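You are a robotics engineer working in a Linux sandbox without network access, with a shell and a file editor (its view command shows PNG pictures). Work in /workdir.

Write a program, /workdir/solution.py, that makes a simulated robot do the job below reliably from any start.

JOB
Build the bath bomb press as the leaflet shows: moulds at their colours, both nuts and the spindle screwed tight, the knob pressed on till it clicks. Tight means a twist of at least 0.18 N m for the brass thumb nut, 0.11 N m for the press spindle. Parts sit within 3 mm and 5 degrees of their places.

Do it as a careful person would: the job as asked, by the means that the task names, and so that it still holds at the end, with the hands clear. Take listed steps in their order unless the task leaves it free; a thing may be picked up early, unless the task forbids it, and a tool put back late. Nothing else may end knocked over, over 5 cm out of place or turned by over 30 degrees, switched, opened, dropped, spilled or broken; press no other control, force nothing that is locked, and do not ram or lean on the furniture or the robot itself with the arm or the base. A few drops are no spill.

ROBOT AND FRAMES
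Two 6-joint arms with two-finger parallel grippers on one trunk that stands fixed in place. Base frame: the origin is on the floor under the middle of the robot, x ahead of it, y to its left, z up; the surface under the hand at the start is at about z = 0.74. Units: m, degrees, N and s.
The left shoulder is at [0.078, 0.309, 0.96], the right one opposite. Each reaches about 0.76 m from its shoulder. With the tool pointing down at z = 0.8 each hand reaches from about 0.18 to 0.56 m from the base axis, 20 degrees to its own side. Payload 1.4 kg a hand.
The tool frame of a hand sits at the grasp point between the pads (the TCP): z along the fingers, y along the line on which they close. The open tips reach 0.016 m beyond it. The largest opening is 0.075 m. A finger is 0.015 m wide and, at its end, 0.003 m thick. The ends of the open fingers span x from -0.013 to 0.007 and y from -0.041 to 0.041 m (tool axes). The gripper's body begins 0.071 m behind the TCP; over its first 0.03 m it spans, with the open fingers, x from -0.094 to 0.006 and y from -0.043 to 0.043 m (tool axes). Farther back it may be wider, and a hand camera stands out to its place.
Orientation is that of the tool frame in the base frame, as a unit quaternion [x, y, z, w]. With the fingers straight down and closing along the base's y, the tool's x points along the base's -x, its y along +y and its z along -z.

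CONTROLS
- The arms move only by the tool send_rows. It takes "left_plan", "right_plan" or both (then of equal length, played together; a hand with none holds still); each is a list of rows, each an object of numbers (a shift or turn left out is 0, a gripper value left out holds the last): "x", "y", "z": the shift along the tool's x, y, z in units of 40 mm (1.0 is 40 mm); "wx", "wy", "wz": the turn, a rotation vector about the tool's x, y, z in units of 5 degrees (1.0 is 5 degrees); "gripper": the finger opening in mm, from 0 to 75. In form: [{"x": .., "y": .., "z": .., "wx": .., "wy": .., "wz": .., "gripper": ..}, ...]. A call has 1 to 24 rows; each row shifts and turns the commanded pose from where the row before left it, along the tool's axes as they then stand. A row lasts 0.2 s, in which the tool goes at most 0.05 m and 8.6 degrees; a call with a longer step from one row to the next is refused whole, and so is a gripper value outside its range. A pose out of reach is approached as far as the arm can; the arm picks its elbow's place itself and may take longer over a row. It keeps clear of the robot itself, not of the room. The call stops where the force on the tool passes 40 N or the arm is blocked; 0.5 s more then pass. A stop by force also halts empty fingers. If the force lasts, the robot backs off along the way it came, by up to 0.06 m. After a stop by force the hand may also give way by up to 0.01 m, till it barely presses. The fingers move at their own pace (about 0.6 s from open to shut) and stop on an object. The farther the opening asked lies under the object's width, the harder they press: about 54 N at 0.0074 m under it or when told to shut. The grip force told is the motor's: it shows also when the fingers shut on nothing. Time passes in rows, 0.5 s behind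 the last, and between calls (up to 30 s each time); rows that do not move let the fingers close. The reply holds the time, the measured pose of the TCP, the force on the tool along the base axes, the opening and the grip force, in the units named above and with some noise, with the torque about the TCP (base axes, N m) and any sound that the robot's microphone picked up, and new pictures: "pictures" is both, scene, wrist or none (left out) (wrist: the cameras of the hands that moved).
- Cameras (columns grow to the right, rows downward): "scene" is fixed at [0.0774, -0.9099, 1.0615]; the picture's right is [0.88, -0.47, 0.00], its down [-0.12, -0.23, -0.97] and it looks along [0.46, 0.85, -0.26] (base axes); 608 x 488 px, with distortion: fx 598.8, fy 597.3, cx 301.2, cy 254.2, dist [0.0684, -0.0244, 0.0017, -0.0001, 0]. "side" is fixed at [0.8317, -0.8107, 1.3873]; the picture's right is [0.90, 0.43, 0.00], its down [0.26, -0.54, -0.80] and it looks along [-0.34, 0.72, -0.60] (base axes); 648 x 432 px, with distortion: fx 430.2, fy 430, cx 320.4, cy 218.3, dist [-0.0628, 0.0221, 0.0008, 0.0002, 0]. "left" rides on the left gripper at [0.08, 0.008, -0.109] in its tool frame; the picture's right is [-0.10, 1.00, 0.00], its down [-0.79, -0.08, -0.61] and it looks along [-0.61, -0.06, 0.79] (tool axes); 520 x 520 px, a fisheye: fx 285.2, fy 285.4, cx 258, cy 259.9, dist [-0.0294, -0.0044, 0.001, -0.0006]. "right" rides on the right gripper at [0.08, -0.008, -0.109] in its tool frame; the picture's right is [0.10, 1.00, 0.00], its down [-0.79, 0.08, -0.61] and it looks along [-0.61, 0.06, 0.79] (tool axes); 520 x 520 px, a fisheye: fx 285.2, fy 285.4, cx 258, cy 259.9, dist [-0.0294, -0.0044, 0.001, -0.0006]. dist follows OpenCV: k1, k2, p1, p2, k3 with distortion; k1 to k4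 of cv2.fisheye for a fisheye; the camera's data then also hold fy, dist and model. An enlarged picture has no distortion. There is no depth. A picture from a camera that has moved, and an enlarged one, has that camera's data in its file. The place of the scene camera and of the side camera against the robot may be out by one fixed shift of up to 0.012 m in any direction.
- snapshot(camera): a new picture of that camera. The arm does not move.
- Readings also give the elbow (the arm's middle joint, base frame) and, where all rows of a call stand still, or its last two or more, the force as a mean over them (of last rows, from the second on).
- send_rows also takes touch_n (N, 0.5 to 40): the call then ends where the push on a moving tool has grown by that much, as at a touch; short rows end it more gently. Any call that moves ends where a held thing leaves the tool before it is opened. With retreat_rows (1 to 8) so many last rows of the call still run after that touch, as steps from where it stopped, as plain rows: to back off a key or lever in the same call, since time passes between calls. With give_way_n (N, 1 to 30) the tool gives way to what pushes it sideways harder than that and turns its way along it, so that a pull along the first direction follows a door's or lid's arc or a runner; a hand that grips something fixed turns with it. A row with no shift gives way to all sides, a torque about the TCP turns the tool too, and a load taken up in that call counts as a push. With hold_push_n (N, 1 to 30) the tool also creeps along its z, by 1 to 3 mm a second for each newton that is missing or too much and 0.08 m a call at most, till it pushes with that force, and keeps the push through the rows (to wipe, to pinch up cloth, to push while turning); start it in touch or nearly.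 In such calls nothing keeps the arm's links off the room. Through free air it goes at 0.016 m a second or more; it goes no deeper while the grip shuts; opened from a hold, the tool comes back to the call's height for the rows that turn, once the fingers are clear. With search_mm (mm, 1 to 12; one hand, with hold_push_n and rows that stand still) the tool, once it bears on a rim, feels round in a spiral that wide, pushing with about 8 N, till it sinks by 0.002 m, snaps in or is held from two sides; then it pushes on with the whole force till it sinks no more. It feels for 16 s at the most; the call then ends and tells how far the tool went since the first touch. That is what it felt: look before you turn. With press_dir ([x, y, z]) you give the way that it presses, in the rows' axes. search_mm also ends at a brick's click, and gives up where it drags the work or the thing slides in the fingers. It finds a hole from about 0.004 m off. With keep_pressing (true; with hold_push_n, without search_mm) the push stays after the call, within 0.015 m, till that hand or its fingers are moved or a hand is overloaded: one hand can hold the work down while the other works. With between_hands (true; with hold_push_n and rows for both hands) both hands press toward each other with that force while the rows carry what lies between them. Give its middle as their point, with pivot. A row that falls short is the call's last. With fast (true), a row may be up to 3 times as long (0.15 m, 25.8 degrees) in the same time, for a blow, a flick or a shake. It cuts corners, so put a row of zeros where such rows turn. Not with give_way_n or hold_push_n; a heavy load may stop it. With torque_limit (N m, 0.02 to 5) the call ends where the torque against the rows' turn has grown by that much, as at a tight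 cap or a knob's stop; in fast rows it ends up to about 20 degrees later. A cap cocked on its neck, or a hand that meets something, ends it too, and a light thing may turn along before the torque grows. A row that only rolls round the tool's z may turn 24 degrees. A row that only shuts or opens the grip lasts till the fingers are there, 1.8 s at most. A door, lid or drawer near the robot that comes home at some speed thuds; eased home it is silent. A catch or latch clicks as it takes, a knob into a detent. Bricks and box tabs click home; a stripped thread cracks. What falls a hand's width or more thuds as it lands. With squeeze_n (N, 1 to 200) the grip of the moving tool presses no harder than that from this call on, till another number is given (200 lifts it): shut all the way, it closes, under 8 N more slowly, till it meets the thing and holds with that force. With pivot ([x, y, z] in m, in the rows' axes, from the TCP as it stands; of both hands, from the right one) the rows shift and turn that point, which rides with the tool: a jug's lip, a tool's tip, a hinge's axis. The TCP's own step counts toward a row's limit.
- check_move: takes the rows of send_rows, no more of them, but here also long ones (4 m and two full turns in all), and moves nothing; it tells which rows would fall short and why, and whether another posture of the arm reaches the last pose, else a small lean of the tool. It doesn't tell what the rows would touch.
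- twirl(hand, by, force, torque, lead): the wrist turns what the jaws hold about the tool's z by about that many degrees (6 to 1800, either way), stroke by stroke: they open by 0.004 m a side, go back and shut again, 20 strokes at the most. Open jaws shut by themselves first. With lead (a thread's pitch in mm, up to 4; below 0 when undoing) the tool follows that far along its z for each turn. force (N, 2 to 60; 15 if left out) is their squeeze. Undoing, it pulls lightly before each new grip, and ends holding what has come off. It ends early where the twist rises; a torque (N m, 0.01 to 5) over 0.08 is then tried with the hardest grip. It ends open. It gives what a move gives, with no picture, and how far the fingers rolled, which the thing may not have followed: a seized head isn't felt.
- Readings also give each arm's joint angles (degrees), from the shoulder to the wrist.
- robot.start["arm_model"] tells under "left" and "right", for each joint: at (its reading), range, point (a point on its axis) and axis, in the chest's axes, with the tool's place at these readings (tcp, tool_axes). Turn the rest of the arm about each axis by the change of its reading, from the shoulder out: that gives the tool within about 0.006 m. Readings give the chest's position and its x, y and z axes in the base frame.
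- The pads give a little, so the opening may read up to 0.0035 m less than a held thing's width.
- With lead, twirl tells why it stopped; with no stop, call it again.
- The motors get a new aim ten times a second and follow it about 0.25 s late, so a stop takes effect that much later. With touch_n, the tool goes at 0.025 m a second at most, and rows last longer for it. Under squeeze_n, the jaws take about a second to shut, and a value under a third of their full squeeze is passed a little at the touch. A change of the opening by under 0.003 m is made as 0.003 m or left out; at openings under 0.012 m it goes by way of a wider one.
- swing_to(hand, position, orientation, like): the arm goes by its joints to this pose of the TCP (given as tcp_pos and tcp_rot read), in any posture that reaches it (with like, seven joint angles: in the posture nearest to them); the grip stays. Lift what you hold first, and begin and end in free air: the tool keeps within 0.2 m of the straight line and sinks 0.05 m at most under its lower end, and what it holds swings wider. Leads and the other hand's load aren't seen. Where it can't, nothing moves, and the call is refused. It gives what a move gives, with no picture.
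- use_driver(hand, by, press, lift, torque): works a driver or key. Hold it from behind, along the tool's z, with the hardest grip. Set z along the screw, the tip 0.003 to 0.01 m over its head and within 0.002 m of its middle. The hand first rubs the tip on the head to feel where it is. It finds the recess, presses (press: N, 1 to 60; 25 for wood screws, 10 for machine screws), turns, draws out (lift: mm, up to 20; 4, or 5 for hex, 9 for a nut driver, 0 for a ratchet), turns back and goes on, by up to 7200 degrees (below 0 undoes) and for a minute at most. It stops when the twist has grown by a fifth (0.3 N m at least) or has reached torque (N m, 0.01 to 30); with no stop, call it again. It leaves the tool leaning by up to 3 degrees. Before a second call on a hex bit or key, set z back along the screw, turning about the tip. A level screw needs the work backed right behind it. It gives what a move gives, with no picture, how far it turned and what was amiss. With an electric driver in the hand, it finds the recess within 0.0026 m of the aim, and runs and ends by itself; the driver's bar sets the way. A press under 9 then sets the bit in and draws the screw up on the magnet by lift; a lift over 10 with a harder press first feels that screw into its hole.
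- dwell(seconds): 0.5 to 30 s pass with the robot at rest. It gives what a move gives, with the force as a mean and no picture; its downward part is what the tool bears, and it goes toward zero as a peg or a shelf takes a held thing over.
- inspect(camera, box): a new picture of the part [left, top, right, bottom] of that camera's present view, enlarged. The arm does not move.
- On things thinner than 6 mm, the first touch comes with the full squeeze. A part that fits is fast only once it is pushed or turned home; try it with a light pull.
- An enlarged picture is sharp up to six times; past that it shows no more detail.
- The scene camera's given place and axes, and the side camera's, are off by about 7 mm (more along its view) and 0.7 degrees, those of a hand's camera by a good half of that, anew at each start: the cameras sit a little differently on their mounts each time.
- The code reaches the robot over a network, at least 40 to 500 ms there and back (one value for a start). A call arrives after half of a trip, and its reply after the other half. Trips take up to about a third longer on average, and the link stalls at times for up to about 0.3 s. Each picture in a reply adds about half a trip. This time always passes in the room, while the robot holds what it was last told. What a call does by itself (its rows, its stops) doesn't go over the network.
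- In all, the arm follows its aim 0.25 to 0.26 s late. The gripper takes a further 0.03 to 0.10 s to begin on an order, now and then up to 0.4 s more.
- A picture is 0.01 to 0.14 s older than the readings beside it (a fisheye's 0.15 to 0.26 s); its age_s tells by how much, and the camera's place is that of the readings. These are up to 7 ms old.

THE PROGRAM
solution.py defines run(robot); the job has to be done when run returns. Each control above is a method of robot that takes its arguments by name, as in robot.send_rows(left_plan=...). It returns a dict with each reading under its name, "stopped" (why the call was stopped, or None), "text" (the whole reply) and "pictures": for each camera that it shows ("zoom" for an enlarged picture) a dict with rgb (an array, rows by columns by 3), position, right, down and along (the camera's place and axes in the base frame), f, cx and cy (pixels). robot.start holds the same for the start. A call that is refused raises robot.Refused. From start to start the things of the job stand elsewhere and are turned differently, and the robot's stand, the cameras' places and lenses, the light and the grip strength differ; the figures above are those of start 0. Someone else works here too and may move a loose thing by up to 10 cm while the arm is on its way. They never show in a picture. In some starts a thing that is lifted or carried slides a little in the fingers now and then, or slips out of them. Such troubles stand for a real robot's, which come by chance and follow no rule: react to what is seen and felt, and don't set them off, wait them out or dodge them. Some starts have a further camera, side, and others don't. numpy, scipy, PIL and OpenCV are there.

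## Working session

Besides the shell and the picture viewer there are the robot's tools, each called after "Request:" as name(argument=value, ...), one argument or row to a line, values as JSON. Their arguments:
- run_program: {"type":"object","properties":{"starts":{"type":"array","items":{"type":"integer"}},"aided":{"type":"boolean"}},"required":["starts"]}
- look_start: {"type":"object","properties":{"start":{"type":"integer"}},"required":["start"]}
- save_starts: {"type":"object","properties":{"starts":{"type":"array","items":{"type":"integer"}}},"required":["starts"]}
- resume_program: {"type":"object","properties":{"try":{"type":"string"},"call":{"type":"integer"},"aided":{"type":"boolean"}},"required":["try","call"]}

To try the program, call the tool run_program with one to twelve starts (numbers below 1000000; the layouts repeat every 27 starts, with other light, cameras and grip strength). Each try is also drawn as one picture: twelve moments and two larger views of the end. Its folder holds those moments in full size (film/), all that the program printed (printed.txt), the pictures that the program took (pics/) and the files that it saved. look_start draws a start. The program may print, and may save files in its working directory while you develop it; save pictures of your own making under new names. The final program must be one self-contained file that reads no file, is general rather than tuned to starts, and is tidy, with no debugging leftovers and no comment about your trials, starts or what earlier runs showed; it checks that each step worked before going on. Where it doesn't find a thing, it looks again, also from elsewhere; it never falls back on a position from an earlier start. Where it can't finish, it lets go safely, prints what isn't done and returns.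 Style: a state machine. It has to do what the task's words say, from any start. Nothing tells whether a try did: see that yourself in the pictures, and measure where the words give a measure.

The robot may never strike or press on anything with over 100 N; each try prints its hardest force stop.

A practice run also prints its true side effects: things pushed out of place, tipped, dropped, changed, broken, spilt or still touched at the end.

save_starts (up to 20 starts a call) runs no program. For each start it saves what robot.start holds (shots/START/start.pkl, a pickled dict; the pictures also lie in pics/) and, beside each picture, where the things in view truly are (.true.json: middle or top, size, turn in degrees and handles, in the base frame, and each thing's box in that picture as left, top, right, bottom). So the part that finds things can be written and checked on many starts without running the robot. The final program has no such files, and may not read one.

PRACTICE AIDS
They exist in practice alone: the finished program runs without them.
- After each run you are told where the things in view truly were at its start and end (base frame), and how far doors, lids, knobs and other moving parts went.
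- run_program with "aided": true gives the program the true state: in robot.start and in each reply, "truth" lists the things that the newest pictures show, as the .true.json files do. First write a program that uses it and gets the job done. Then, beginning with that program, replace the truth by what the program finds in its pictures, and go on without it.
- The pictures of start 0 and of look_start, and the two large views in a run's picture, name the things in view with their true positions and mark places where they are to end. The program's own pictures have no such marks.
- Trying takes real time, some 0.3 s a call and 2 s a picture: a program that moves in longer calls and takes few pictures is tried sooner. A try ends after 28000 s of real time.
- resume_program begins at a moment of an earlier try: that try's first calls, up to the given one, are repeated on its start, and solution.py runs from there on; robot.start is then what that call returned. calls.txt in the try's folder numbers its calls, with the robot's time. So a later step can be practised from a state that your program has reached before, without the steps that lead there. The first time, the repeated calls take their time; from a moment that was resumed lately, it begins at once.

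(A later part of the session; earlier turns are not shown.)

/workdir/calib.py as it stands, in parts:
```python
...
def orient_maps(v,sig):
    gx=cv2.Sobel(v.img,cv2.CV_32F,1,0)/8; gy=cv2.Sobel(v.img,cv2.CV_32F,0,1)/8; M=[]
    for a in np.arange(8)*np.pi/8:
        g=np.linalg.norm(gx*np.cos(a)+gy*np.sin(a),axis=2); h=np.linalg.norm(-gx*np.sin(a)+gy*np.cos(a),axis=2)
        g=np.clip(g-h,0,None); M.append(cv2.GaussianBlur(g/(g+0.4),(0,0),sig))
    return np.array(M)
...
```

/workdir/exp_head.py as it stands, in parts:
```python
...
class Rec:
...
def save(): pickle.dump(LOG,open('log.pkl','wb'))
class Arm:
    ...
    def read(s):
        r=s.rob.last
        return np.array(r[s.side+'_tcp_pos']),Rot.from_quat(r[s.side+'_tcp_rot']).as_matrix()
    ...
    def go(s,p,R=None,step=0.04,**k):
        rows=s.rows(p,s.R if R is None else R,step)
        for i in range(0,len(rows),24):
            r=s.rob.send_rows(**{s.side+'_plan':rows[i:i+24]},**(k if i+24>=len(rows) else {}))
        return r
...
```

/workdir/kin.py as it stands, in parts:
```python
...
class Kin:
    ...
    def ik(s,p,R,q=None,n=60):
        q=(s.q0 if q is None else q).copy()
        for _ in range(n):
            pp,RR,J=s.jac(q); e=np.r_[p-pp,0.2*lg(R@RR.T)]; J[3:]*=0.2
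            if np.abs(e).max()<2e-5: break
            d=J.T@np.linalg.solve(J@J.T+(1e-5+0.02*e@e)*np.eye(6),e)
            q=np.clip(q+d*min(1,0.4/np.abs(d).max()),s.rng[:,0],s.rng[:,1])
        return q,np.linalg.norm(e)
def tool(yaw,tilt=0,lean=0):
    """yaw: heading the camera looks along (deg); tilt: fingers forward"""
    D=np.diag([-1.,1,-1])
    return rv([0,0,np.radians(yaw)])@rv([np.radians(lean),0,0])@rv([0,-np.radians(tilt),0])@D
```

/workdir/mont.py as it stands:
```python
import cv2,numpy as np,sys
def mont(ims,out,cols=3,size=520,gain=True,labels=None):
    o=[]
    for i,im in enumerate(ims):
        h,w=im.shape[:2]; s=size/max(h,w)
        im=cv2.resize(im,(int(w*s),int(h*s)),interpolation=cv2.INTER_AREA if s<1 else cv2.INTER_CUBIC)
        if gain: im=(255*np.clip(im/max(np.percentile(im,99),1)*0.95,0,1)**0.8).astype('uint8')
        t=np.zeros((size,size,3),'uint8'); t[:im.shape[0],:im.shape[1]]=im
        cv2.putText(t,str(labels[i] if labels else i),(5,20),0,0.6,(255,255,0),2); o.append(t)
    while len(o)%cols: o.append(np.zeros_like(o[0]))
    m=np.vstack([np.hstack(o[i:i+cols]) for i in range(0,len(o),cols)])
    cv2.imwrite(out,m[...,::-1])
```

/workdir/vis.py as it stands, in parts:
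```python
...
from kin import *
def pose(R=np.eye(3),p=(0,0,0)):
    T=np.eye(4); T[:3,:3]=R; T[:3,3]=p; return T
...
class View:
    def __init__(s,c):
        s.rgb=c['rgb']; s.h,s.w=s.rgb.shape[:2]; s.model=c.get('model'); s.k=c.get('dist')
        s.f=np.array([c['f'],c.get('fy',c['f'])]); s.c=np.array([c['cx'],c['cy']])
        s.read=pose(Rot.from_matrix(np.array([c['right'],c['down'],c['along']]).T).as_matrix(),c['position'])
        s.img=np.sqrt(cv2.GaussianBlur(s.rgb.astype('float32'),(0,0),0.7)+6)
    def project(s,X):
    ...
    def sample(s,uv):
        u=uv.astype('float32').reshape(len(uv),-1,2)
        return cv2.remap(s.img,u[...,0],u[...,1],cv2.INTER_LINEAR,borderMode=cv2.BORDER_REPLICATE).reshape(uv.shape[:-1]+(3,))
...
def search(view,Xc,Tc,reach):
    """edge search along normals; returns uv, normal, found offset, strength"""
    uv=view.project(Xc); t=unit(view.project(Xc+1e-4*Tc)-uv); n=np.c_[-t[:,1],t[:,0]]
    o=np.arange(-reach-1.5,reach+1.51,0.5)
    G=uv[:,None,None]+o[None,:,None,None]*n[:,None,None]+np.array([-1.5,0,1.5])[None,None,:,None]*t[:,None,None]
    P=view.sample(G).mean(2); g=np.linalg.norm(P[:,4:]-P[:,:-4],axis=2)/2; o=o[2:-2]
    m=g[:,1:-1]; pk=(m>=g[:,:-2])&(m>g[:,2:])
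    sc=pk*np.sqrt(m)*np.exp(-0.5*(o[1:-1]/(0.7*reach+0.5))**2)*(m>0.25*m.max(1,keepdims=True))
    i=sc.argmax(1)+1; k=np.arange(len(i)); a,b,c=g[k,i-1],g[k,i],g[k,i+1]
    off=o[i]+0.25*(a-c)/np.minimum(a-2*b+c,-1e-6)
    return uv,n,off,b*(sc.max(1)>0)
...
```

Request:
run_program(
  starts=[0,1,2,3,4],
)

```text
start 0: the program ran to its end; ended at 100 s after 54 calls; force stops 0; side effects: none; picture: runs/006_start0/film.png
truly, at the start (base frame, m): press base middle [0.469, -0.068, 0.81], turned -90.0 degrees; pink lower mould middle [0.444, 0.207, 0.759], turned -95.0 degrees; mould sleeve middle [0.701, 0.364, 0.766], turned 21.0 degrees; pink upper mould middle [0.535, 0.283, 0.762], turned -95.0 degrees; yellow lower mould middle [0.459, 0.374, 0.759], turned -95.0 degrees; mould sleeve middle [0.619, 0.275, 0.77], turned -95.0 degrees; yellow upper mould middle [0.527, 0.199, 0.762], turned -95.0 degrees; teal lower mould middle [0.451, 0.29, 0.759], turned -95.0 degrees; mould sleeve middle [0.611, 0.192, 0.77], turned -95.0 degrees; teal upper mould middle [0.542, 0.367, 0.762], turned -95.0 degrees; wide press plate middle [0.59, -0.07, 0.761], turned -90.0 degrees; red head bar middle [0.657, -0.07, 0.763], turned -90.0 degrees; stop tube middle [0.56, -0.3, 0.775], turned -90.0 degrees; stop tube middle [0.454, -0.524, 0.771], turned 98.0 degrees; brass thumb nut middle [0.48, -0.295, 0.751], turned -90.0 degrees; brass thumb nut middle [0.509, -0.35, 0.751], turned -150.0 degrees
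truly, at the end (base frame, m): press base middle [0.469, -0.068, 0.81], turned -90.0 degrees; pink lower mould middle [0.444, 0.207, 0.759], turned -95.0 degrees; mould sleeve middle [0.701, 0.364, 0.766], turned 21.0 degrees; pink upper mould middle [0.535, 0.283, 0.762], turned -95.0 degrees; yellow lower mould middle [0.459, 0.374, 0.759], turned -95.0 degrees; mould sleeve middle [0.619, 0.275, 0.77], turned -95.0 degrees; yellow upper mould middle [0.527, 0.199, 0.762], turned -95.0 degrees; teal lower mould middle [0.451, 0.29, 0.759], turned -95.0 degrees; mould sleeve middle [0.611, 0.192, 0.77], turned -95.0 degrees; teal upper mould middle [0.542, 0.367, 0.762], turned -95.0 degrees; wide press plate middle [0.59, -0.07, 0.761], turned -90.0 degrees; red head bar middle [0.657, -0.07, 0.763], turned -90.0 degrees; stop tube middle [0.56, -0.3, 0.775], turned -90.0 degrees; stop tube middle [0.454, -0.524, 0.771], turned 98.0 degrees; brass thumb nut middle [0.48, -0.295, 0.751], turned -90.0 degrees; brass thumb nut middle [0.509, -0.35, 0.751], turned -150.0 degrees
_force: [-0.4, 0.2, -0.1]
left_ft_torque: [-0.01, 0.01, -0.01]
left_grip_width: 0.0749
left_grip
still 87.1 cmd [ 319.6 -119.2  756.5] err [ 0.1  0.  -0.2] [ 0.03 -0.11 -0.  ] F [-0.5 -0.5  1.9] q [ 34.2  36.7 110.9  32.2  89.9   4.4] None
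still 88.1 cmd [ 319.6 -119.2  756.5] err [0. 0. 0.] [ 0.03 -0.11 -0.  ] F [ 0.5 -0.2 -0.3] q [ 34.2  36.7 110.9  32.3  89.9   4.4] None
press 89.0 cmd [ 319.6 -119.2  753.5] err [0.  0.2 2.8] [ 0.03 -0.11 -0.  ] F [-0.4  0.3  1.6] q [ 34.2  36.7 110.9  32.2  89.9   4.4] None
press 90.0 cmd [ 319.6 -119.2  750.5] err [ 0.3 -0.2  5.6] [ 0.03 -0.11 -0.14] F [-0.3  0.3  3.4] q [ 34.1  36.8 110.9  32.2  89.9   4.4] None
press 90.9 cmd [ 319.6 -119.2  747.5] err [0.3 0.4 8.5] [ 0.03 -0.11 -0.  ] F [0.2 1.  6.9] q [ 34.2  36.8 110.9  32.1  89.9   4.4] None
press 91.9 cmd [ 319.6 -119.2  744.5] err [ 0.3  0.4 11.4] [ 0.03 -0.11 -0.  ] F [-0.6 -0.7  6.9] q [ 34.2  36.8 110.9  32.1  89.9   4.4] None
press 92.8 cmd [ 319.6 -119.2  741.5] err [ 0.4  0.2 14.2] [ 0.03 -0.11 -0.14] F [-0.1  0.1  9.9] q [ 34.2  36.8 110.9  32.   89.9   4.4] None
up 93.7 cmd [ 319.6 -119.2  749.5] err [0.7 0.  6.8] [ 0.03 -0.11 -0.14] F [ 0.5 -0.1  4.4] q [ 34.1  36.7 110.9  32.2  89.9   4.4] None
up 94.7 cmd [ 319.6 -119.2  757.5] err [-0.1 -0.5 -0.8] [ 0.03 -0.11 -0.14] F [ 0.6  0.7 -1. ] q [ 34.2  36.6 111.   32.3  89.9   4.4] None
up 95.6 cmd [ 319.6 -119.2  765.5] err [-2.  -0.7 -3.6] [-0.2  0.3  0. ] F [ 1.3  1.  -0.4] q [ 34.3  35.9 110.9  33.5  89.9   4.4] None
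hold 97.4 cmd [ 319.6 -119.2  765.5] err [ 1.1  0.7 -9.4] [ 0.23 -0.41 -0.  ] F [-1.8 -0.7  3.8] q [ 34.2  36.7 111.   31.8  89.9   4.4] None
['clock: 97.4', 'right_tcp_pos: [0.3207, -0.1185, 0.7561]', 'right_tcp_rot: [-0.257, 0.966, 0.002, 0.004]', 'right_contact_force: [-1.8, -0.7, 3.8]', 'right_mean force: [-0.51, -0.11, 3.1]', 'right_ft_torque: [-0.02, -0.03, -0.01]', 'right_grip_width: 0.0', 'right_gripper_force: 36.3', 'right_joint angles: [34.2, 36.7, 0.0, 111.0, 31.8, 89.9, 4.4]', 'right_elbow: [0.207, -0.2, 1.1721]', "right joints allow a turn about the tool's z of: [120.0, -130.0]"]
still 98.3 cmd [ 320.7 -118.5  756.1] err [0.  0.  0.1] [0. 0. 0.] F [-0.8 -0.8  4.3] q [ 34.2  36.7 111.   31.8  89.9   4.4] None
still 99.2 cmd [ 320.7 -118.5  756.1] err [0.  0.  0.1] [0. 0. 0.] F [-0.6 -0.4  3.9] q [ 34.2  36.7 111.   31.8  89.9   4.4] None
up 100.4 cmd [ 320.7 -118.5  806.1] err [ 0.   0.2 -7.5] [-0.23  0.41  0.  ] F [ 0.  -0.5 -1.1] q [ 34.2  31.2 108.2  40.6  89.9   4.4] None

start 1: the program ran to its end; ended at 111 s after 54 calls; force stops 0; side effects: none; picture: runs/006_start1/film.png
truly, at the start (base frame, m): press base middle [0.475, -0.128, 0.81], turned -96.0 degrees; pink lower mould middle [0.442, 0.117, 0.759], turned -89.0 degrees; mould sleeve middle [0.704, 0.197, 0.766], turned 93.0 degrees; pink upper mould middle [0.524, 0.203, 0.762], turned -89.0 degrees; yellow lower mould middle [0.438, 0.285, 0.759], turned -89.0 degrees; mould sleeve middle [0.608, 0.205, 0.77], turned -89.0 degrees; yellow upper mould middle [0.526, 0.119, 0.762], turned -89.0 degrees; teal lower mould middle [0.44, 0.201, 0.759], turned -89.0 degrees; mould sleeve middle [0.61, 0.121, 0.77], turned -89.0 degrees; teal upper mould middle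 [0.509, 0.356, 0.758], turned -11.0 degrees; wide press plate middle [0.59, -0.12, 0.761], turned -90.0 degrees; red head bar middle [0.696, -0.164, 0.755], turned -90.0 degrees; stop tube middle [0.56, -0.35, 0.775], turned -90.0 degrees; stop tube middle [0.618, -0.425, 0.771], turned -163.0 degrees; brass thumb nut middle [0.48, -0.345, 0.751], turned -90.0 degrees; brass thumb nut middle [0.48, -0.405, 0.751], turned -90.0 degrees
truly, at the end (base frame, m): press base middle [0.475, -0.128, 0.81], turned -96.0 degrees; pink lower mould middle [0.442, 0.117, 0.759], turned -89.0 degrees; mould sleeve middle [0.704, 0.197, 0.766], turned 93.0 degrees; pink upper mould middle [0.524, 0.203, 0.762], turned -89.0 degrees; yellow lower mould middle [0.438, 0.285, 0.759], turned -89.0 degrees; mould sleeve middle [0.608, 0.205, 0.77], turned -89.0 degrees; yellow upper mould middle [0.526, 0.119, 0.762], turned -89.0 degrees; teal lower mould middle [0.44, 0.201, 0.759], turned -89.0 degrees; mould sleeve middle [0.61, 0.121, 0.77], turned -89.0 degrees; teal upper mould middle [0.509, 0.356, 0.758], turned -11.0 degrees; wide press plate middle [0.59, -0.12, 0.761], turned -90.0 degrees; red head bar middle [0.696, -0.164, 0.755], turned -90.0 degrees; stop tube middle [0.56, -0.35, 0.775], turned -90.0 degrees; stop tube middle [0.618, -0.425, 0.771], turned -163.0 degrees; brass thumb nut middle [0.48, -0.345, 0.751], turned -90.0 degrees; brass thumb nut middle [0.48, -0.405, 0.751], turned -90.0 degrees
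t_contact_force: [-0.8, -0.4, 0.3]
left_ft_torque: [0.0, 0.0, 0.01]
left_grip_width: 0.075
left_gripper_fo
still 95.0 cmd [ 319.6 -119.8  755.8] err [0. 0. 0.] [0. 0. 0.] F [0.1 0.3 0.7] q [ 34.1  36.6 111.2  31.9  89.9   4.3] None
still 96.2 cmd [ 319.6 -119.8  755.8] err [0. 0. 0.] [0. 0. 0.] F [-0.1 -0.1  0.7] q [ 34.1  36.6 111.2  31.9  89.9   4.3] None
press 97.3 cmd [ 319.6 -119.8  752.8] err [ 0.5 -0.1  2.6] [ 0.14 -0.08  0.  ] F [0.2 0.  3.7] q [ 34.1  36.7 111.2  31.7  89.9   4.3] None
press 98.5 cmd [ 319.6 -119.8  749.8] err [0.3 0.3 5.2] [ 0.14 -0.08  0.  ] F [-0.3  0.   4.4] q [ 34.1  36.7 111.3  31.6  89.9   4.3] None
press 99.6 cmd [ 319.6 -119.8  746.8] err [0.4 0.3 8. ] [ 0.14 -0.08  0.  ] F [-0.5  0.2  6.3] q [ 34.1  36.8 111.3  31.6  89.9   4.3] None
press 100.8 cmd [ 319.6 -119.8  743.8] err [ 0.4  0.1 10.7] [ 0.14 -0.08  0.  ] F [-0.1  0.1  7.5] q [ 34.1  36.8 111.3  31.5  89.9   4.3] None
press 101.9 cmd [ 319.6 -119.8  740.8] err [ 0.6  0.1 13.4] [0. 0. 0.] F [-1.2 -0.4  8.7] q [ 34.1  36.9 111.2  31.5  89.9   4.3] None
up 103.0 cmd [ 319.6 -119.8  748.8] err [ 0.6 -0.3  6.6] [0. 0. 0.] F [0.  0.  4.1] q [ 34.1  36.8 111.2  31.8  89.9   4.2] None
up 104.2 cmd [ 319.6 -119.8  756.8] err [ 0.1 -0.4 -0.7] [-0.03  0.11  0.  ] F [-0.1  0.2  0.1] q [ 34.1  36.7 111.1  32.   89.9   4.2] None
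up 105.3 cmd [ 319.6 -119.8  764.8] err [-1.6 -2.1 -2.3] [-0.34  0.38  0.  ] F [-1.7 -0.4  0.2] q [ 34.   35.7 111.   33.6  89.9   4.2] None
hold 107.3 cmd [ 319.6 -119.8  764.8] err [ 0.1  0.3 -9.9] [0.11 0.03 0.11] F [-0.1 -0.4  5. ] q [ 34.2  36.8 111.2  31.7  89.9   4.3] None
['clock: 107.3', 'right_tcp_pos: [0.3197, -0.1195, 0.7549]', 'right_tcp_rot: [-0.258, 0.966, 0.002, 0.002]', 'right_contact_force: [-0.1, -0.4, 5.0]', 'right_mean force: [-0.68, -0.53, 2.31]', 'right_ft_torque: [-0.03, 0.01, 0.03]', 'right_grip_width: 0.0', 'right_gripper_force: 44.1', 'right_joint angles: [34.2, 36.8, 0.0, 111.2, 31.7, 89.9, 4.3]', 'right_elbow: [0.2071, -0.2001, 1.171]', "right joints allow a turn about the tool's z of: [120.0, -130.0]"]
still 108.4 cmd [ 319.7 -119.5  754.9] err [ 0.1 -0.1  0.1] [ 0.    0.   -0.11] F [ 0.1 -0.7  4.9] q [ 34.1  36.8 111.2  31.7  89.9   4.3] None
still 109.5 cmd [ 319.7 -119.5  754.9] err [ 0.1 -0.1  0.1] [ 0.    0.   -0.11] F [-1.3 -0.7  3.8] q [ 34.1  36.8 111.2  31.7  89.9   4.3] None
up 110.9 cmd [ 319.7 -119.5  804.9] err [-1.6 -1.  -7. ] [-0.45  0.35  0.  ] F [-0.6  0.1 -0.5] q [ 34.2  30.9 109.   40.4  89.9   4.2] None

start 2: the program ran to its end; ended at 100 s after 54 calls; force stops 0; side effects: none; picture: runs/006_start2/film.png
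truly, at the start (base frame, m): press base middle [0.49, -0.07, 0.81], turned -90.0 degrees; pink lower mould middle [0.461, 0.166, 0.759], turned -90.0 degrees; mould sleeve middle [0.698, 0.4, 0.766], turned -130.0 degrees; pink upper mould middle [0.545, 0.25, 0.762], turned -90.0 degrees; yellow lower mould middle [0.461, 0.334, 0.759], turned -90.0 degrees; mould sleeve middle [0.629, 0.25, 0.77], turned -90.0 degrees; yellow upper mould middle [0.545, 0.166, 0.762], turned -90.0 degrees; teal lower mould middle [0.461, 0.25, 0.759], turned -90.0 degrees; mould sleeve middle [0.629, 0.166, 0.77], turned -90.0 degrees; teal upper mould middle [0.545, 0.334, 0.762], turned -90.0 degrees; wide press plate middle [0.59, -0.07, 0.761], turned -90.0 degrees; red head bar middle [0.668, -0.147, 0.762], turned -86.0 degrees; stop tube middle [0.56, -0.3, 0.775], turned -90.0 degrees; stop tube middle [0.557, -0.492, 0.771], turned 79.0 degrees; brass thumb nut middle [0.48, -0.295, 0.751], turned -90.0 degrees; brass thumb nut middle [0.458, -0.383, 0.751], turned 104.0 degrees
truly, at the end (base frame, m): press base middle [0.49, -0.07, 0.81], turned -90.0 degrees; pink lower mould middle [0.461, 0.166, 0.759], turned -90.0 degrees; mould sleeve middle [0.698, 0.4, 0.766], turned -130.0 degrees; pink upper mould middle [0.545, 0.25, 0.762], turned -90.0 degrees; yellow lower mould middle [0.461, 0.334, 0.759], turned -90.0 degrees; mould sleeve middle [0.629, 0.25, 0.77], turned -90.0 degrees; yellow upper mould middle [0.545, 0.166, 0.762], turned -90.0 degrees; teal lower mould middle [0.461, 0.25, 0.759], turned -90.0 degrees; mould sleeve middle [0.629, 0.166, 0.77], turned -90.0 degrees; teal upper mould middle [0.545, 0.334, 0.762], turned -90.0 degrees; wide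 press plate middle [0.59, -0.07, 0.761], turned -90.0 degrees; red head bar middle [0.668, -0.147, 0.762], turned -86.0 degrees; stop tube middle [0.56, -0.3, 0.775], turned -90.0 degrees; stop tube middle [0.557, -0.492, 0.771], turned 79.0 degrees; brass thumb nut middle [0.48, -0.295, 0.751], turned -90.0 degrees; brass thumb nut middle [0.458, -0.383, 0.751], turned 104.0 degrees
_contact_force: [0.3, 0.3, -0.4]
left_ft_torque: [0.01, -0.02, -0.02]
left_grip_width: 0.0749
left_grippe
still 86.8 cmd [ 320.  -120.5  756.9] err [ 0.2  0.1 -0.1] [ 0.03 -0.11 -0.  ] F [0.3 1.1 0.2] q [ 34.   36.6 111.   32.2  90.    4.3] None
still 87.8 cmd [ 320.  -120.5  756.9] err [ 0.2  0.1 -0.1] [ 0.03 -0.11 -0.  ] F [-0.7  0.2  0.3] q [ 34.   36.6 111.   32.2  90.    4.3] None
press 88.7 cmd [ 320.  -120.5  753.9] err [0.8 0.3 2.5] [ 0.17 -0.19  0.  ] F [-1.3 -0.3  2.3] q [ 34.   36.7 111.   32.1  90.    4.3] None
press 89.7 cmd [ 320.  -120.5  750.9] err [0.3 0.8 5.2] [ 0.17 -0.19  0.14] F [ 0.2 -0.5  3.6] q [ 34.2  36.7 111.   32.   90.    4.4] None
press 90.6 cmd [ 320.  -120.5  747.9] err [0.4 0.6 7.9] [-0.   -0.    0.14] F [-1.5 -1.5  5.6] q [ 34.1  36.8 110.9  32.2  90.1   4.3] None
press 91.5 cmd [ 320.  -120.5  744.9] err [ 0.5  0.5 10.9] [ 0.03 -0.11 -0.  ] F [-1.3 -1.8  6.4] q [ 34.1  36.8 110.9  32.1  90.1   4.3] None
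press 92.5 cmd [ 320.  -120.5  741.9] err [ 0.3  1.  13.7] [-0.14  0.08  0.14] F [-2.8 -1.6 10.5] q [ 34.2  37.  110.7  32.3  90.1   4.4] None
up 93.4 cmd [ 320.  -120.5  749.9] err [0.7 0.6 6.2] [0. 0. 0.] F [ 0.5 -0.1  5.1] q [ 34.1  36.9 110.7  32.4  90.    4.3] None
up 94.3 cmd [ 320.  -120.5  757.9] err [ 0.4  0.3 -0.8] [-0.03  0.11  0.  ] F [0.8 0.9 0.4] q [ 34.1  36.8 110.7  32.6  90.    4.3] None
up 95.3 cmd [ 320.  -120.5  765.9] err [-0.7  0.2 -2.1] [-0.14  0.08  0.14] F [-0.5  0.3 -0.3] q [ 34.1  35.6 110.6  33.9  90.    4.3] None
hold 97.0 cmd [ 320.  -120.5  765.9] err [ 1.1  1.2 -9.7] [ 0.17 -0.19  0.14] F [-1.  -1.2  4.4] q [ 34.1  36.7 110.9  31.9  90.1   4.4] None
['clock: 97.0', 'right_tcp_pos: [0.3211, -0.1193, 0.7562]', 'right_tcp_rot: [-0.257, 0.966, 0.001, 0.003]', 'right_contact_force: [-1.0, -1.2, 4.4]', 'right_mean force: [-0.63, -0.34, 2.56]', 'right_ft_torque: [0.02, -0.03, 0.02]', 'right_grip_width: 0.0', 'right_gripper_force: 44.1', 'right_joint angles: [34.1, 36.7, 0.0, 110.9, 31.9, 90.1, 4.4]', 'right_elbow: [0.2069, -0.2001, 1.1722]', "right joints allow a turn about the tool's z of: [120.0, -130.0]"]
still 98.0 cmd [ 321.1 -119.3  756.2] err [0. 0. 0.] [0. 0. 0.] F [-0.1  0.   4.3] q [ 34.1  36.7 110.9  31.9  90.1   4.4] None
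still 98.9 cmd [ 321.1 -119.3  756.2] err [0. 0. 0.] [0. 0. 0.] F [-1.  -0.2  4.5] q [ 34.1  36.7 110.9  31.9  90.1   4.4] None
up 100.0 cmd [ 321.1 -119.3  806.2] err [-1.4 -1.7 -7.2] [-0.31  0.27 -0.14] F [-0.7  0.1 -0.2] q [ 34.   30.7 108.9  40.4  90.1   4.3] None

start 3: the program ran to its end; ended at 92 s after 54 calls; force stops 0; side effects: none; picture: runs/006_start3/film.png
truly, at the start (base frame, m): press base middle [0.471, -0.08, 0.81], turned -83.0 degrees; pink lower mould middle [0.461, 0.166, 0.759], turned -90.0 degrees; mould sleeve middle [0.704, 0.303, 0.766], turned 1.0 degrees; pink upper mould middle [0.545, 0.25, 0.762], turned -90.0 degrees; yellow lower mould middle [0.461, 0.334, 0.759], turned -90.0 degrees; mould sleeve middle [0.629, 0.25, 0.77], turned -90.0 degrees; yellow upper mould middle [0.545, 0.166, 0.762], turned -90.0 degrees; teal lower mould middle [0.461, 0.25, 0.759], turned -90.0 degrees; mould sleeve middle [0.629, 0.166, 0.77], turned -90.0 degrees; teal upper mould middle [0.549, 0.416, 0.758], turned 121.0 degrees; wide press plate middle [0.59, -0.07, 0.761], turned -90.0 degrees; red head bar middle [0.657, -0.07, 0.763], turned -90.0 degrees; stop tube middle [0.56, -0.3, 0.775], turned -90.0 degrees; stop tube middle [0.591, -0.41, 0.775], turned -155.0 degrees; brass thumb nut middle [0.48, -0.295, 0.751], turned -90.0 degrees; brass thumb nut middle [0.453, -0.412, 0.751], turned 19.0 degrees
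truly, at the end (base frame, m): press base middle [0.471, -0.08, 0.81], turned -83.0 degrees; pink lower mould middle [0.461, 0.166, 0.759], turned -90.0 degrees; mould sleeve middle [0.704, 0.303, 0.766], turned 1.0 degrees; pink upper mould middle [0.545, 0.25, 0.762], turned -90.0 degrees; yellow lower mould middle [0.461, 0.334, 0.759], turned -90.0 degrees; mould sleeve middle [0.629, 0.25, 0.77], turned -90.0 degrees; yellow upper mould middle [0.545, 0.166, 0.762], turned -90.0 degrees; teal lower mould middle [0.461, 0.25, 0.759], turned -90.0 degrees; mould sleeve middle [0.629, 0.166, 0.77], turned -90.0 degrees; teal upper mould middle [0.549, 0.416, 0.758], turned 121.0 degrees; wide press plate middle [0.59, -0.07, 0.761], turned -90.0 degrees; red head bar middle [0.657, -0.07, 0.763], turned -90.0 degrees; stop tube middle [0.56, -0.3, 0.775], turned -90.0 degrees; stop tube middle [0.591, -0.41, 0.775], turned -155.0 degrees; brass thumb nut middle [0.48, -0.295, 0.751], turned -90.0 degrees; brass thumb nut middle [0.453, -0.412, 0.751], turned 19.0 degrees
 [-0.002, 1.0, 0.007, -0.001]
left_contact_force: [-0.5, -0.5, 0.0]
left_ft_torque: [-0.02, 0.0, 0.0]
left_grip_width: 0.075
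left_grippe
still 80.6 cmd [ 319.9 -119.4  757.1] err [0. 0. 0.] [0. 0. 0.] F [ 0.7 -0.4  0.4] q [ 34.2  36.7 110.8  32.5  89.9   4.2] None
still 81.4 cmd [ 319.9 -119.4  757.1] err [0. 0. 0.] [0. 0. 0.] F [0.3 1.9 1.3] q [ 34.2  36.7 110.8  32.5  89.9   4.2] None
press 82.1 cmd [ 319.9 -119.4  754.1] err [0.1 0.2 2.6] [ 0.03 -0.11 -0.  ] F [0.7 1.3 3.2] q [ 34.2  36.7 110.8  32.3  89.9   4.3] None
press 82.9 cmd [ 319.9 -119.4  751.1] err [ 0.5 -0.2  5.3] [ 0.03 -0.11 -0.  ] F [-1.1  0.5  5.4] q [ 34.1  36.8 110.8  32.3  89.9   4.2] None
press 83.7 cmd [ 319.9 -119.4  748.1] err [ 0.5 -0.1  8.2] [ 0.03 -0.11 -0.  ] F [-0.1  0.   5.7] q [ 34.1  36.8 110.8  32.2  89.9   4.2] None
press 84.4 cmd [ 319.9 -119.4  745.1] err [ 0.3  0.  10.9] [ 0.03 -0.11 -0.  ] F [-0.5  0.2  7.4] q [ 34.1  36.8 110.8  32.2  89.9   4.3] None
press 85.2 cmd [ 319.9 -119.4  742.1] err [ 0.3 -0.2 13.7] [ 0.03 -0.11 -0.  ] F [-1.7 -0.1  9.4] q [ 34.1  36.9 110.8  32.2  89.9   4.2] None
up 86.0 cmd [ 319.9 -119.4  750.1] err [ 0.6 -0.6  6.3] [ 0.03 -0.11 -0.  ] F [-1.2 -0.4  5.2] q [ 34.   36.8 110.8  32.3  89.9   4.2] None
up 86.7 cmd [ 319.9 -119.4  758.1] err [ 0.1 -0.7 -1. ] [0. 0. 0.] F [ 0.4  0.  -0.1] q [ 34.1  36.7 110.8  32.5  89.9   4.2] None
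up 87.5 cmd [ 319.9 -119.4  766.1] err [-1.   0.4 -3.1] [-0.17  0.19  0.11] F [ 1.7  1.2 -2. ] q [ 34.3  35.9 110.5  33.8  89.9   4.2] None
hold 89.0 cmd [ 319.9 -119.4  766.1] err [ 1.5  1.5 -9.6] [ 0.31 -0.27 -0.  ] F [-0.4 -0.6  3.6] q [ 34.2  36.9 110.6  32.1  89.9   4.2] None
['clock: 89.0', 'right_tcp_pos: [0.3214, -0.1179, 0.7565]', 'right_tcp_rot: [-0.258, 0.966, 0.003, 0.003]', 'right_contact_force: [-0.4, -0.6, 3.6]', 'right_mean force: [-0.69, -0.6, 3.07]', 'right_ft_torque: [0.04, -0.05, 0.03]', 'right_grip_width: 0.0', 'right_gripper_force: 40.2', 'right_joint angles: [34.2, 36.9, 0.0, 110.6, 32.1, 89.9, 4.2]', 'right_elbow: [0.208, -0.2, 1.171]', "right joints allow a turn about the tool's z of: [120.0, -130.0]"]
still 89.8 cmd [ 321.4 -117.9  756.5] err [0. 0. 0.] [0. 0. 0.] F [-1.3 -0.5  5. ] q [ 34.2  36.9 110.6  32.2  89.9   4.2] None
still 90.6 cmd [ 321.4 -117.9  756.5] err [0. 0. 0.] [0. 0. 0.] F [0.3 0.3 4.2] q [ 34.2  36.9 110.6  32.2  89.9   4.2] None
up 91.5 cmd [ 321.4 -117.9  806.5] err [-0.6 -1.4 -6.8] [-0.31  0.27  0.  ] F [-0.8 -0.5 -0.5] q [ 34.1  31.  108.3  40.8  89.9   4.1] None

start 4: the program ran to its end; ended at 91 s after 54 calls; force stops 0; side effects: none; picture: runs/006_start4/film.png
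truly, at the start (base frame, m): press base middle [0.49, -0.07, 0.81], turned -90.0 degrees; pink lower mould middle [0.461, 0.166, 0.759], turned -90.0 degrees; mould sleeve middle [0.573, 0.419, 0.766], turned 158.0 degrees; pink upper mould middle [0.53, 0.237, 0.762], turned 2.0 degrees; yellow lower mould middle [0.461, 0.334, 0.759], turned -90.0 degrees; mould sleeve middle [0.635, 0.276, 0.77], turned 54.0 degrees; yellow upper mould middle [0.545, 0.166, 0.762], turned -90.0 degrees; teal lower mould middle [0.461, 0.25, 0.759], turned -90.0 degrees; mould sleeve middle [0.629, 0.166, 0.77], turned -90.0 degrees; teal upper mould middle [0.545, 0.334, 0.762], turned -90.0 degrees; wide press plate middle [0.59, -0.07, 0.761], turned -90.0 degrees; red head bar middle [0.657, -0.07, 0.763], turned -90.0 degrees; stop tube middle [0.56, -0.3, 0.775], turned -90.0 degrees; stop tube middle [0.56, -0.36, 0.775], turned -90.0 degrees; brass thumb nut middle [0.48, -0.295, 0.751], turned -90.0 degrees; brass thumb nut middle [0.48, -0.355, 0.751], turned -90.0 degrees
truly, at the end (base frame, m): press base middle [0.49, -0.07, 0.81], turned -90.0 degrees; pink lower mould middle [0.461, 0.166, 0.759], turned -90.0 degrees; mould sleeve middle [0.573, 0.419, 0.766], turned 158.0 degrees; pink upper mould middle [0.53, 0.237, 0.762], turned 2.0 degrees; yellow lower mould middle [0.461, 0.334, 0.759], turned -90.0 degrees; mould sleeve middle [0.635, 0.276, 0.77], turned 54.0 degrees; yellow upper mould middle [0.545, 0.166, 0.762], turned -90.0 degrees; teal lower mould middle [0.461, 0.25, 0.759], turned -90.0 degrees; mould sleeve middle [0.629, 0.166, 0.77], turned -90.0 degrees; teal upper mould middle [0.545, 0.334, 0.762], turned -90.0 degrees; wide press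 plate middle [0.59, -0.07, 0.761], turned -90.0 degrees; red head bar middle [0.657, -0.07, 0.763], turned -90.0 degrees; stop tube middle [0.56, -0.3, 0.775], turned -90.0 degrees; stop tube middle [0.56, -0.36, 0.775], turned -90.0 degrees; brass thumb nut middle [0.48, -0.295, 0.751], turned -90.0 degrees; brass thumb nut middle [0.48, -0.355, 0.751], turned -90.0 degrees
0]
left_contact_force: [0.0, 1.3, 0.1]
left_ft_torque: [-0.02, 0.02, -0.01]
left_grip_width: 0.0751
left_gripper_f
still 79.7 cmd [ 319.2 -119.6  757.6] err [0. 0. 0.] [0. 0. 0.] F [ 0.  -0.6  0.1] q [ 34.3  36.5 111.   32.5  90.1   4.4] None
still 80.5 cmd [ 319.2 -119.6  757.6] err [0. 0. 0.] [0. 0. 0.] F [0.3 0.2 0.6] q [ 34.3  36.5 111.   32.5  90.1   4.4] None
press 81.2 cmd [ 319.2 -119.6  754.6] err [-0.2  0.8  2.3] [-0.    0.    0.11] F [ 0.8 -0.4  4.1] q [ 34.4  36.6 111.   32.3  90.1   4.4] None
press 82.0 cmd [ 319.2 -119.6  751.6] err [0.5 0.  5.2] [ 0.   -0.   -0.11] F [-1.  -1.   3.6] q [ 34.2  36.6 111.   32.3  90.1   4.3] None
press 82.7 cmd [ 319.2 -119.6  748.6] err [ 0.5 -0.1  8.1] [ 0.   -0.   -0.11] F [-2.5 -1.2  6.1] q [ 34.2  36.6 111.   32.3  90.1   4.4] None
press 83.5 cmd [ 319.2 -119.6  745.6] err [ 0.6 -0.1 11.2] [ 0.   -0.   -0.11] F [ 0.2 -0.7  6.7] q [ 34.2  36.7 110.9  32.4  90.1   4.3] None
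press 84.3 cmd [ 319.2 -119.6  742.6] err [ 0.4  0.1 14. ] [-0.03  0.11 -0.11] F [-1.1 -1.1  9.6] q [ 34.2  36.7 110.8  32.4  90.1   4.4] None
up 85.0 cmd [ 319.2 -119.6  750.6] err [ 0.7 -0.3  6.5] [-0.03  0.11 -0.11] F [0.9 1.6 3.5] q [ 34.1  36.6 110.8  32.5  90.1   4.3] None
up 85.8 cmd [ 319.2 -119.6  758.6] err [ 0.4  0.1 -1.3] [-0.03  0.11 -0.  ] F [ 0.4  1.5 -0.7] q [ 34.2  36.6 110.8  32.6  90.1   4.4] None
up 86.5 cmd [ 319.2 -119.6  766.6] err [-0.6 -0.9 -2.4] [-0.09  0.33 -0.  ] F [-0.6 -1.  -0.7] q [ 34.2  35.6 110.7  33.9  90.1   4.3] None
hold 88.1 cmd [ 319.2 -119.6  766.6] err [ 0.8  0.4 -9.5] [ 0.28 -0.16  0.  ] F [-0.9 -0.1  4.4] q [ 34.2  36.5 111.1  32.1  90.1   4.3] None
['clock: 88.1', 'right_tcp_pos: [0.32, -0.1192, 0.7571]', 'right_tcp_rot: [-0.258, 0.966, 0.001, 0.003]', 'right_contact_force: [-0.9, -0.1, 4.4]', 'right_mean force: [-0.41, -0.17, 2.74]', 'right_ft_torque: [0.01, -0.02, 0.03]', 'right_grip_width: 0.0', 'right_gripper_force: 43.4', 'right_joint angles: [34.2, 36.5, 0.0, 111.1, 32.1, 90.1, 4.3]', 'right_elbow: [0.2062, -0.1998, 1.1722]', "right joints allow a turn about the tool's z of: [120.0, -130.0]"]
still 88.8 cmd [ 320.  -119.2  757.1] err [0.1 0.  0.1] [0. 0. 0.] F [-0.5 -0.2  5. ] q [ 34.2  36.5 111.   32.1  90.1   4.3] None
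still 89.6 cmd [ 320.  -119.2  757.1] err [0.1 0.  0.1] [0. 0. 0.] F [-0.8 -0.4  4. ] q [ 34.2  36.5 111.   32.1  90.1   4.3] None
up 90.6 cmd [ 320.  -119.2  807.1] err [-2.  -0.8 -6.5] [-0.31  0.27  0.11] F [-0.7 -1.2 -0.6] q [ 34.3  30.4 109.   40.7  90.1   4.3] None
```

```bash
cd /workdir; ls -la --time-style=full-iso runs/006*/ | grep -E "log.pkl|solution"; for d in runs/006*; do head -5 $d/printed.txt; done
```

```text
-rw-r--r--  1 agent agent 3487059 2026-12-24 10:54:14.636909882 +0000 log.pkl
-rw-r--r--  1 agent agent    5516 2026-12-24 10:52:21.330747762 +0000 solution.py
-rw-r--r--  1 agent agent 3486812 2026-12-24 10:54:51.272044665 +0000 log.pkl
-rw-r--r--  1 agent agent    5516 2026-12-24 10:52:49.577852849 +0000 solution.py
-rw-r--r--  1 agent agent 3486903 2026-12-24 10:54:11.029221809 +0000 log.pkl
-rw-r--r--  1 agent agent    5516 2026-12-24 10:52:20.770930756 +0000 solution.py
-rw-r--r--  1 agent agent 3486974 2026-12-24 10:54:06.840843972 +0000 log.pkl
-rw-r--r--  1 agent agent    5516 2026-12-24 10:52:19.475142333 +0000 solution.py
-rw-r--r--  1 agent agent 3486945 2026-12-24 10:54:02.852046839 +0000 log.pkl
-rw-r--r--  1 agent agent    5516 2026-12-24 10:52:21.204934387 +0000 solution.py
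0 mean [-1.16 -0.14 -0.45] sd [0.46 0.82 0.95] q [ 0.06 -0.06  0.22 -0.03 -0.03  0.17] [0.16 0.27 0.17 0.18 0.09 0.14]
1 mean [0.11 0.75 1.74] sd [0.82 0.96 1.05] q [ 0.12 -0.38  0.05 -0.06  0.12  0.31] [0.17 0.23 0.24 0.24 0.1  0.09]
2 mean [-0.07  0.31  2.54] sd [0.57 0.41 0.53] q [ 0.13 -0.29 -0.23  0.38  0.24  0.36] [0.09 0.15 0.13 0.11 0.12 0.12]
3 mean [-0.49 -0.32 -0.19] sd [0.18 0.46 0.62] q [-0.   -0.02  0.09  0.02  0.02  0.11] [0.06 0.09 0.22 0.24 0.08 0.09]
4 mean [-0.63 -0.05  0.03] sd [0.44 0.48 0.36] q [ 0.06 -0.11  0.15 -0.03  0.07  0.25] [0.1  0.1  0.18 0.12 0.1  0.1 ]
0 mean [-0.45 -0.01  0.33] sd [0.44 0.88 1.19] q [ 0.07 -0.02 -0.04  0.15  0.07  0.07] [0.15 0.27 0.13 0.12 0.11 0.19]
1 mean [-0.08  0.63  1.59] sd [0.82 0.72 0.9 ] q [ 0.15 -0.34  0.05 -0.02  0.14  0.18] [0.07 0.26 0.26 0.16 0.06 0.12]
2 mean [-0.1   0.28  1.98] sd [0.36 0.56 0.51] q [ 0.1  -0.34 -0.04  0.15  0.13  0.16] [0.08 0.16 0.2  0.17 0.12 0.11]
3 mean [-0.29 -0.54  0.27] sd [0.26 0.36 0.26] q [-0.01 -0.09  0.07  0.07  0.09  0.04] [0.08 0.09 0.13 0.14 0.1  0.1 ]
4 mean [-0.31 -0.22  0.31] sd [0.52 0.22 0.52] q [ 0.01 -0.06  0.02  0.09  0.04  0.06] [0.08 0.09 0.1  0.15 0.14 0.17]
0 mean [-0.85 -0.07 -0.15] sd [0.7  0.75 1.11] q [ 0.06 -0.09  0.18 -0.03  0.01  0.17] [0.13 0.4  0.32 0.19 0.08 0.17]
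1 mean [-0.15  0.91  2.04] sd [0.57 0.51 0.6 ] q [ 0.22 -0.46  0.08 -0.05  0.2   0.28] [0.1  0.16 0.16 0.11 0.11 0.09]
2 mean [0.14 0.42 1.74] sd [0.67 0.39 0.4 ] q [ 0.1  -0.36  0.03 -0.01  0.17  0.26] [0.09 0.13 0.24 0.2  0.07 0.17]
3 mean [-0.33 -0.16 -0.27] sd [0.45 0.35 0.37] q [0.01 0.01 0.06 0.01 0.02 0.1 ] [0.04 0.17 0.19 0.13 0.07 0.09]
4 mean [-0.53 -0.33 -0.4 ] sd [0.49 0.48 0.53] q [ 0.01 -0.02  0.15 -0.04  0.04  0.12] [0.05 0.09 0.2  0.16 0.08 0.11]
0 mean [-1.06  0.38 -0.64] sd [0.75 0.96 1.51] q [ 0.12  0.05  0.11 -0.01 -0.05  0.15] [0.14 0.35 0.37 0.31 0.1  0.18]
1 mean [-0.58  1.43  1.  ] sd [0.72 0.9  0.49] q [ 0.26 -0.12 -0.1   0.09  0.04  0.28] [0.16 0.11 0.16 0.1  0.06 0.22]
2 mean [-0.37  1.19  1.83] sd [0.49 0.56 0.6 ] q [ 0.21 -0.22 -0.17  0.21  0.1   0.42] [0.11 0.18 0.25 0.19 0.06 0.08]
3 mean [-0.34  0.26 -0.16] sd [0.38 0.36 0.43] q [ 0.02 -0.03  0.08 -0.06 -0.08  0.08] [0.05 0.15 0.21 0.16 0.04 0.08]
4 mean [-0.29  0.5  -0.32] sd [0.38 0.51 0.48] q [ 0.07  0.12 -0.07  0.05 -0.03  0.1 ] [0.09 0.04 0.1  0.13 0.05 0.11]
0 mean [-0.76  0.19 -0.05] sd [1.08 0.99 1.1 ] q [ 0.09 -0.12  0.18 -0.08  0.01  0.12] [0.18 0.26 0.32 0.38 0.09 0.27]
1 mean [-0.18  0.78  2.07] sd [0.73 0.67 0.82] q [ 0.12 -0.38 -0.01  0.07  0.03  0.23] [0.09 0.1  0.16 0.13 0.08 0.12]
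2 mean [-0.33  0.79  2.11] sd [0.36 0.16 0.38] q [ 0.18 -0.37 -0.03  0.13  0.15  0.39] [0.03 0.12 0.23 0.22 0.1  0.09]
3 mean [-0.9  -0.14 -0.12] sd [0.55 0.37 0.29] q [ 0.04 -0.1   0.19 -0.02 -0.02  0.11] [0.08 0.11 0.15 0.1  0.03 0.08]
4 mean [-0.73 -0.08  0.03] sd [0.32 0.36 0.41] q [ 0.05 -0.12  0.16 -0.03  0.01  0.11] [0.05 0.14 0.25 0.28 0.07 0.15]
```

```bash
cd /workdir; python3 - <<'EOF'
import re
s=open('vis.py').read()
s=s.replace("s.img=np.sqrt(cv2.GaussianBlur(s.rgb.astype('float32'),(0,0),0.7)+6)","s.img=cv2.GaussianBlur((s.rgb.astype('float32')+6)**GAM,(0,0),0.7)")
s=s.replace("def pose(","import os\nGAM=float(os.environ.get('GAM',1))\ndef pose(",1)
s=s.replace("P=view.sample(G).mean(2); g=np.linalg.norm(P[:,4:]-P[:,:-4],axis=2)/2; o=o[2:-2]","P=view.sample(G).mean(2); d=P[:,4:]-P[:,:-4]; o=o[2:-2]; g=np.linalg.norm(d*(0.5/GAM)*P.mean(1,keepdims=True)**(0.5/GAM-1),axis=2)/2")
open('vis.py','w').write(s)
s=open('calib.py').read()
s=s.replace("gx=cv2.Sobel(v.img,cv2.CV_32F,1,0)/8; gy=cv2.Sobel(v.img,cv2.CV_32F,0,1)/8","I=v.img**(0.5/GAM); gx=cv2.Sobel(I,cv2.CV_32F,1,0)/8; gy=cv2.Sobel(I,cv2.CV_32F,0,1)/8")
open('calib.py','w').write(s)
EOF
export OMP_NUM_THREADS=1; (GAM=1 python3 calib.py 13 > c0.txt 2>&1 &  GAM=2.2 python3 calib.py 13 > c13.txt 2>&1; wait); sed -n 6,7p c0.txt; sed -n 6,7p c13.txt
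cat > e4.py <<'EOF'
def run(robot):
    rob=Rec(robot)
    def shot(a,p,R,targets):
        q,e=a.k.ik(np.array(p),R,a.q())
        if e>1e-3: print('skip',p); return
        a.go(p,R)
        r=rob.send_rows(**{a.side+'_plan':[{},{},{}]},pictures='wrist'); c=r['pictures'][a.side]
        for t,rad in targets:
            d=np.array(t)-c['position']; X=np.array([d@c['right'],d@c['down'],d@c['along']]); rr=np.hypot(*X[:2]); u=X[:2]/rr*np.arctan2(rr,X[2])*283+[258,260]; h=rad/np.linalg.norm(d)*285
            if min(u)-h>0 and max(u)+h<520: rob.inspect(camera=a.side,box=[int(u[0]-h),int(u[1]-h),int(u[0]+h),int(u[1]+h)])
    R=Arm(rob,'right'); L=Arm(rob,'left')
    SP=(0.575,-0.525,0.775)
    shot(R,[0.53,-0.50,0.88],tool(0,25),[(SP,0.06)])
    shot(R,[0.56,-0.52,0.85],tool(-10,25),[(SP,0.06)])
    shot(R,[0.50,-0.50,0.85],tool(-10,35),[(SP,0.06)])
    shot(R,[0.47,-0.44,0.85],tool(0,10),[((0.48,-0.44,0.76),0.04)])
    shot(R,[0.40,-0.43,0.78],tool(0,30),[((0.48,-0.44,0.76),0.04)])
    shot(R,[0.42,-0.31,0.775],tool(0,35),[((0.48,-0.295,0.75),0.03),((0.56,-0.3,0.775),0.05)])
    shot(R,[0.50,-0.31,0.83],tool(0,0),[((0.48,-0.295,0.75),0.03),((0.56,-0.3,0.8),0.03)])
    shot(R,[0.42,-0.25,0.92],tool(0,10),[])
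    shot(R,[0.475,-0.206,0.905],tool(0,10),[((0.475,-0.206,0.865),0.03)])
    shot(R,[0.44,-0.206,0.905],tool(0,40),[((0.475,-0.206,0.865),0.03)])
    shot(R,[0.56,-0.25,0.91],tool(0,20),[])
    shot(R,[0.60,-0.23,0.83],tool(-10,20),[((0.59,-0.208,0.766),0.03),((0.657,-0.208,0.77),0.03)])
    shot(R,[0.56,-0.25,0.92],tool(0,25),[])
    shot(R,[0.36,-0.25,0.95],tool(0,0),[])
    shot(R,[0.40,-0.12,0.80],tool(0,30),[((0.475,-0.146,0.757),0.05),((0.42,-0.07,0.75),0.09)])
    shot(R,[0.33,-0.3,0.98],tool(0,0),[])
    shot(L,[0.50,0.25,0.83],tool(0,0),[((0.444,0.207,0.76),0.04),((0.527,0.199,0.76),0.04)])
    shot(L,[0.40,0.21,0.80],tool(0,30),[((0.444,0.207,0.76),0.045)])
    shot(L,[0.53,0.22,0.83],tool(0,35),[((0.527,0.199,0.76),0.045),((0.611,0.192,0.77),0.05)])
    shot(L,[0.61,0.20,0.85],tool(0,30),[((0.611,0.192,0.78),0.05)])
    save()
EOF
cat kin.py exp_head.py e4.py > solution.py
```

```text
5 0.249205730977053
{'th': 17.46, 'xo': 5.43, 'pk': 78.09, 'pr': 28.4, 'py': 137.14, 'r1': 5.83, 'r2': 3.66, 'h1': 98.77, 'h2': 118.97, 'lx': -42.36, 'lw': 8.29, 'll': 22.2, 'Lr': 21.74, 'Lf': 4.04, 'Ur': 21.4, 'Uf': 10.51, 'Si': 23.32, 'Ph': 5.91, 'Hh': 4.14, 'Hc': 5.73, 'Ti': 7.16, 'To': 9.99, 'Th': 63.0, 'Nh': 3.76, 'Nb': 9.0, 'Nz': 5.62, 'Nr': 13.97, 'Nt': 15.0, 'So': 27.42, 'Lo': 26.96, 'Uo': 26.83, 'Lh': 30.0, 'Uh': 36.0, 'Sh': 52.0}
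5 0.24886199805990827
{'th': 17.85, 'xo': 5.47, 'pk': 78.06, 'pr': 28.48, 'py': 137.07, 'r1': 5.84, 'r2': 3.59, 'h1': 98.92, 'h2': 118.77, 'lx': -42.35, 'lw': 7.99, 'll': 21.95, 'Lr': 21.69, 'Lf': 4.26, 'Ur': 21.41, 'Uf': 10.48, 'Si': 23.43, 'Ph': 6.29, 'Hh': 4.41, 'Hc': 6.1, 'Ti': 9.98, 'To': 10.31, 'Th': 63.0, 'Nh': 3.95, 'Nb': 9.0, 'Nz': 5.36, 'Nr': 14.28, 'Nt': 15.0, 'So': 27.23, 'Lo': 26.75, 'Uo': 26.58, 'Lh': 30.0, 'Uh': 36.0, 'Sh': 52.0}
```

Request:
run_program(
  starts=[0],
)

```text
start 0: the program ran to its end; ended at 70 s after 61 calls; force stops 0; side effects: none; picture: runs/007_start0/film.png
truly, at the start (base frame, m): press base middle [0.469, -0.068, 0.81], turned -90.0 degrees; pink lower mould middle [0.444, 0.207, 0.759], turned -95.0 degrees; mould sleeve middle [0.701, 0.364, 0.766], turned 21.0 degrees; pink upper mould middle [0.535, 0.283, 0.762], turned -95.0 degrees; yellow lower mould middle [0.459, 0.374, 0.759], turned -95.0 degrees; mould sleeve middle [0.619, 0.275, 0.77], turned -95.0 degrees; yellow upper mould middle [0.527, 0.199, 0.762], turned -95.0 degrees; teal lower mould middle [0.451, 0.29, 0.759], turned -95.0 degrees; mould sleeve middle [0.611, 0.192, 0.77], turned -95.0 degrees; teal upper mould middle [0.542, 0.367, 0.762], turned -95.0 degrees; wide press plate middle [0.59, -0.07, 0.761], turned -90.0 degrees; red head bar middle [0.657, -0.07, 0.763], turned -90.0 degrees; stop tube middle [0.56, -0.3, 0.775], turned -90.0 degrees; stop tube middle [0.454, -0.524, 0.771], turned 98.0 degrees; brass thumb nut middle [0.48, -0.295, 0.751], turned -90.0 degrees; brass thumb nut middle [0.509, -0.35, 0.751], turned -150.0 degrees
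truly, at the end (base frame, m): press base middle [0.469, -0.068, 0.81], turned -90.0 degrees; pink lower mould middle [0.444, 0.207, 0.759], turned -95.0 degrees; mould sleeve middle [0.701, 0.364, 0.766], turned 21.0 degrees; pink upper mould middle [0.535, 0.283, 0.762], turned -95.0 degrees; yellow lower mould middle [0.459, 0.374, 0.759], turned -95.0 degrees; mould sleeve middle [0.619, 0.275, 0.77], turned -95.0 degrees; yellow upper mould middle [0.527, 0.199, 0.762], turned -95.0 degrees; teal lower mould middle [0.451, 0.29, 0.759], turned -95.0 degrees; mould sleeve middle [0.611, 0.192, 0.77], turned -95.0 degrees; teal upper mould middle [0.542, 0.367, 0.762], turned -95.0 degrees; wide press plate middle [0.59, -0.07, 0.761], turned -90.0 degrees; red head bar middle [0.657, -0.07, 0.763], turned -90.0 degrees; stop tube middle [0.56, -0.3, 0.775], turned -90.0 degrees; stop tube middle [0.454, -0.524, 0.771], turned 98.0 degrees; brass thumb nut middle [0.48, -0.295, 0.751], turned -90.0 degrees; brass thumb nut middle [0.509, -0.35, 0.751], turned -150.0 degrees
```

```bash
cd /workdir; python3 -c "
import pickle
from mont import *
L=pickle.load(open('runs/007_start0/log.pkl','rb'))
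S=[(i,p) for i,(n,k,r,t) in enumerate(L) for c,p in r.get('pictures',{}).items() if c=='zoom']
mont([x[1]['rgb'] for x in S],'v/a.png',5,380,labels=[x[0] for x in S])
"
```

```text
(no output)
```

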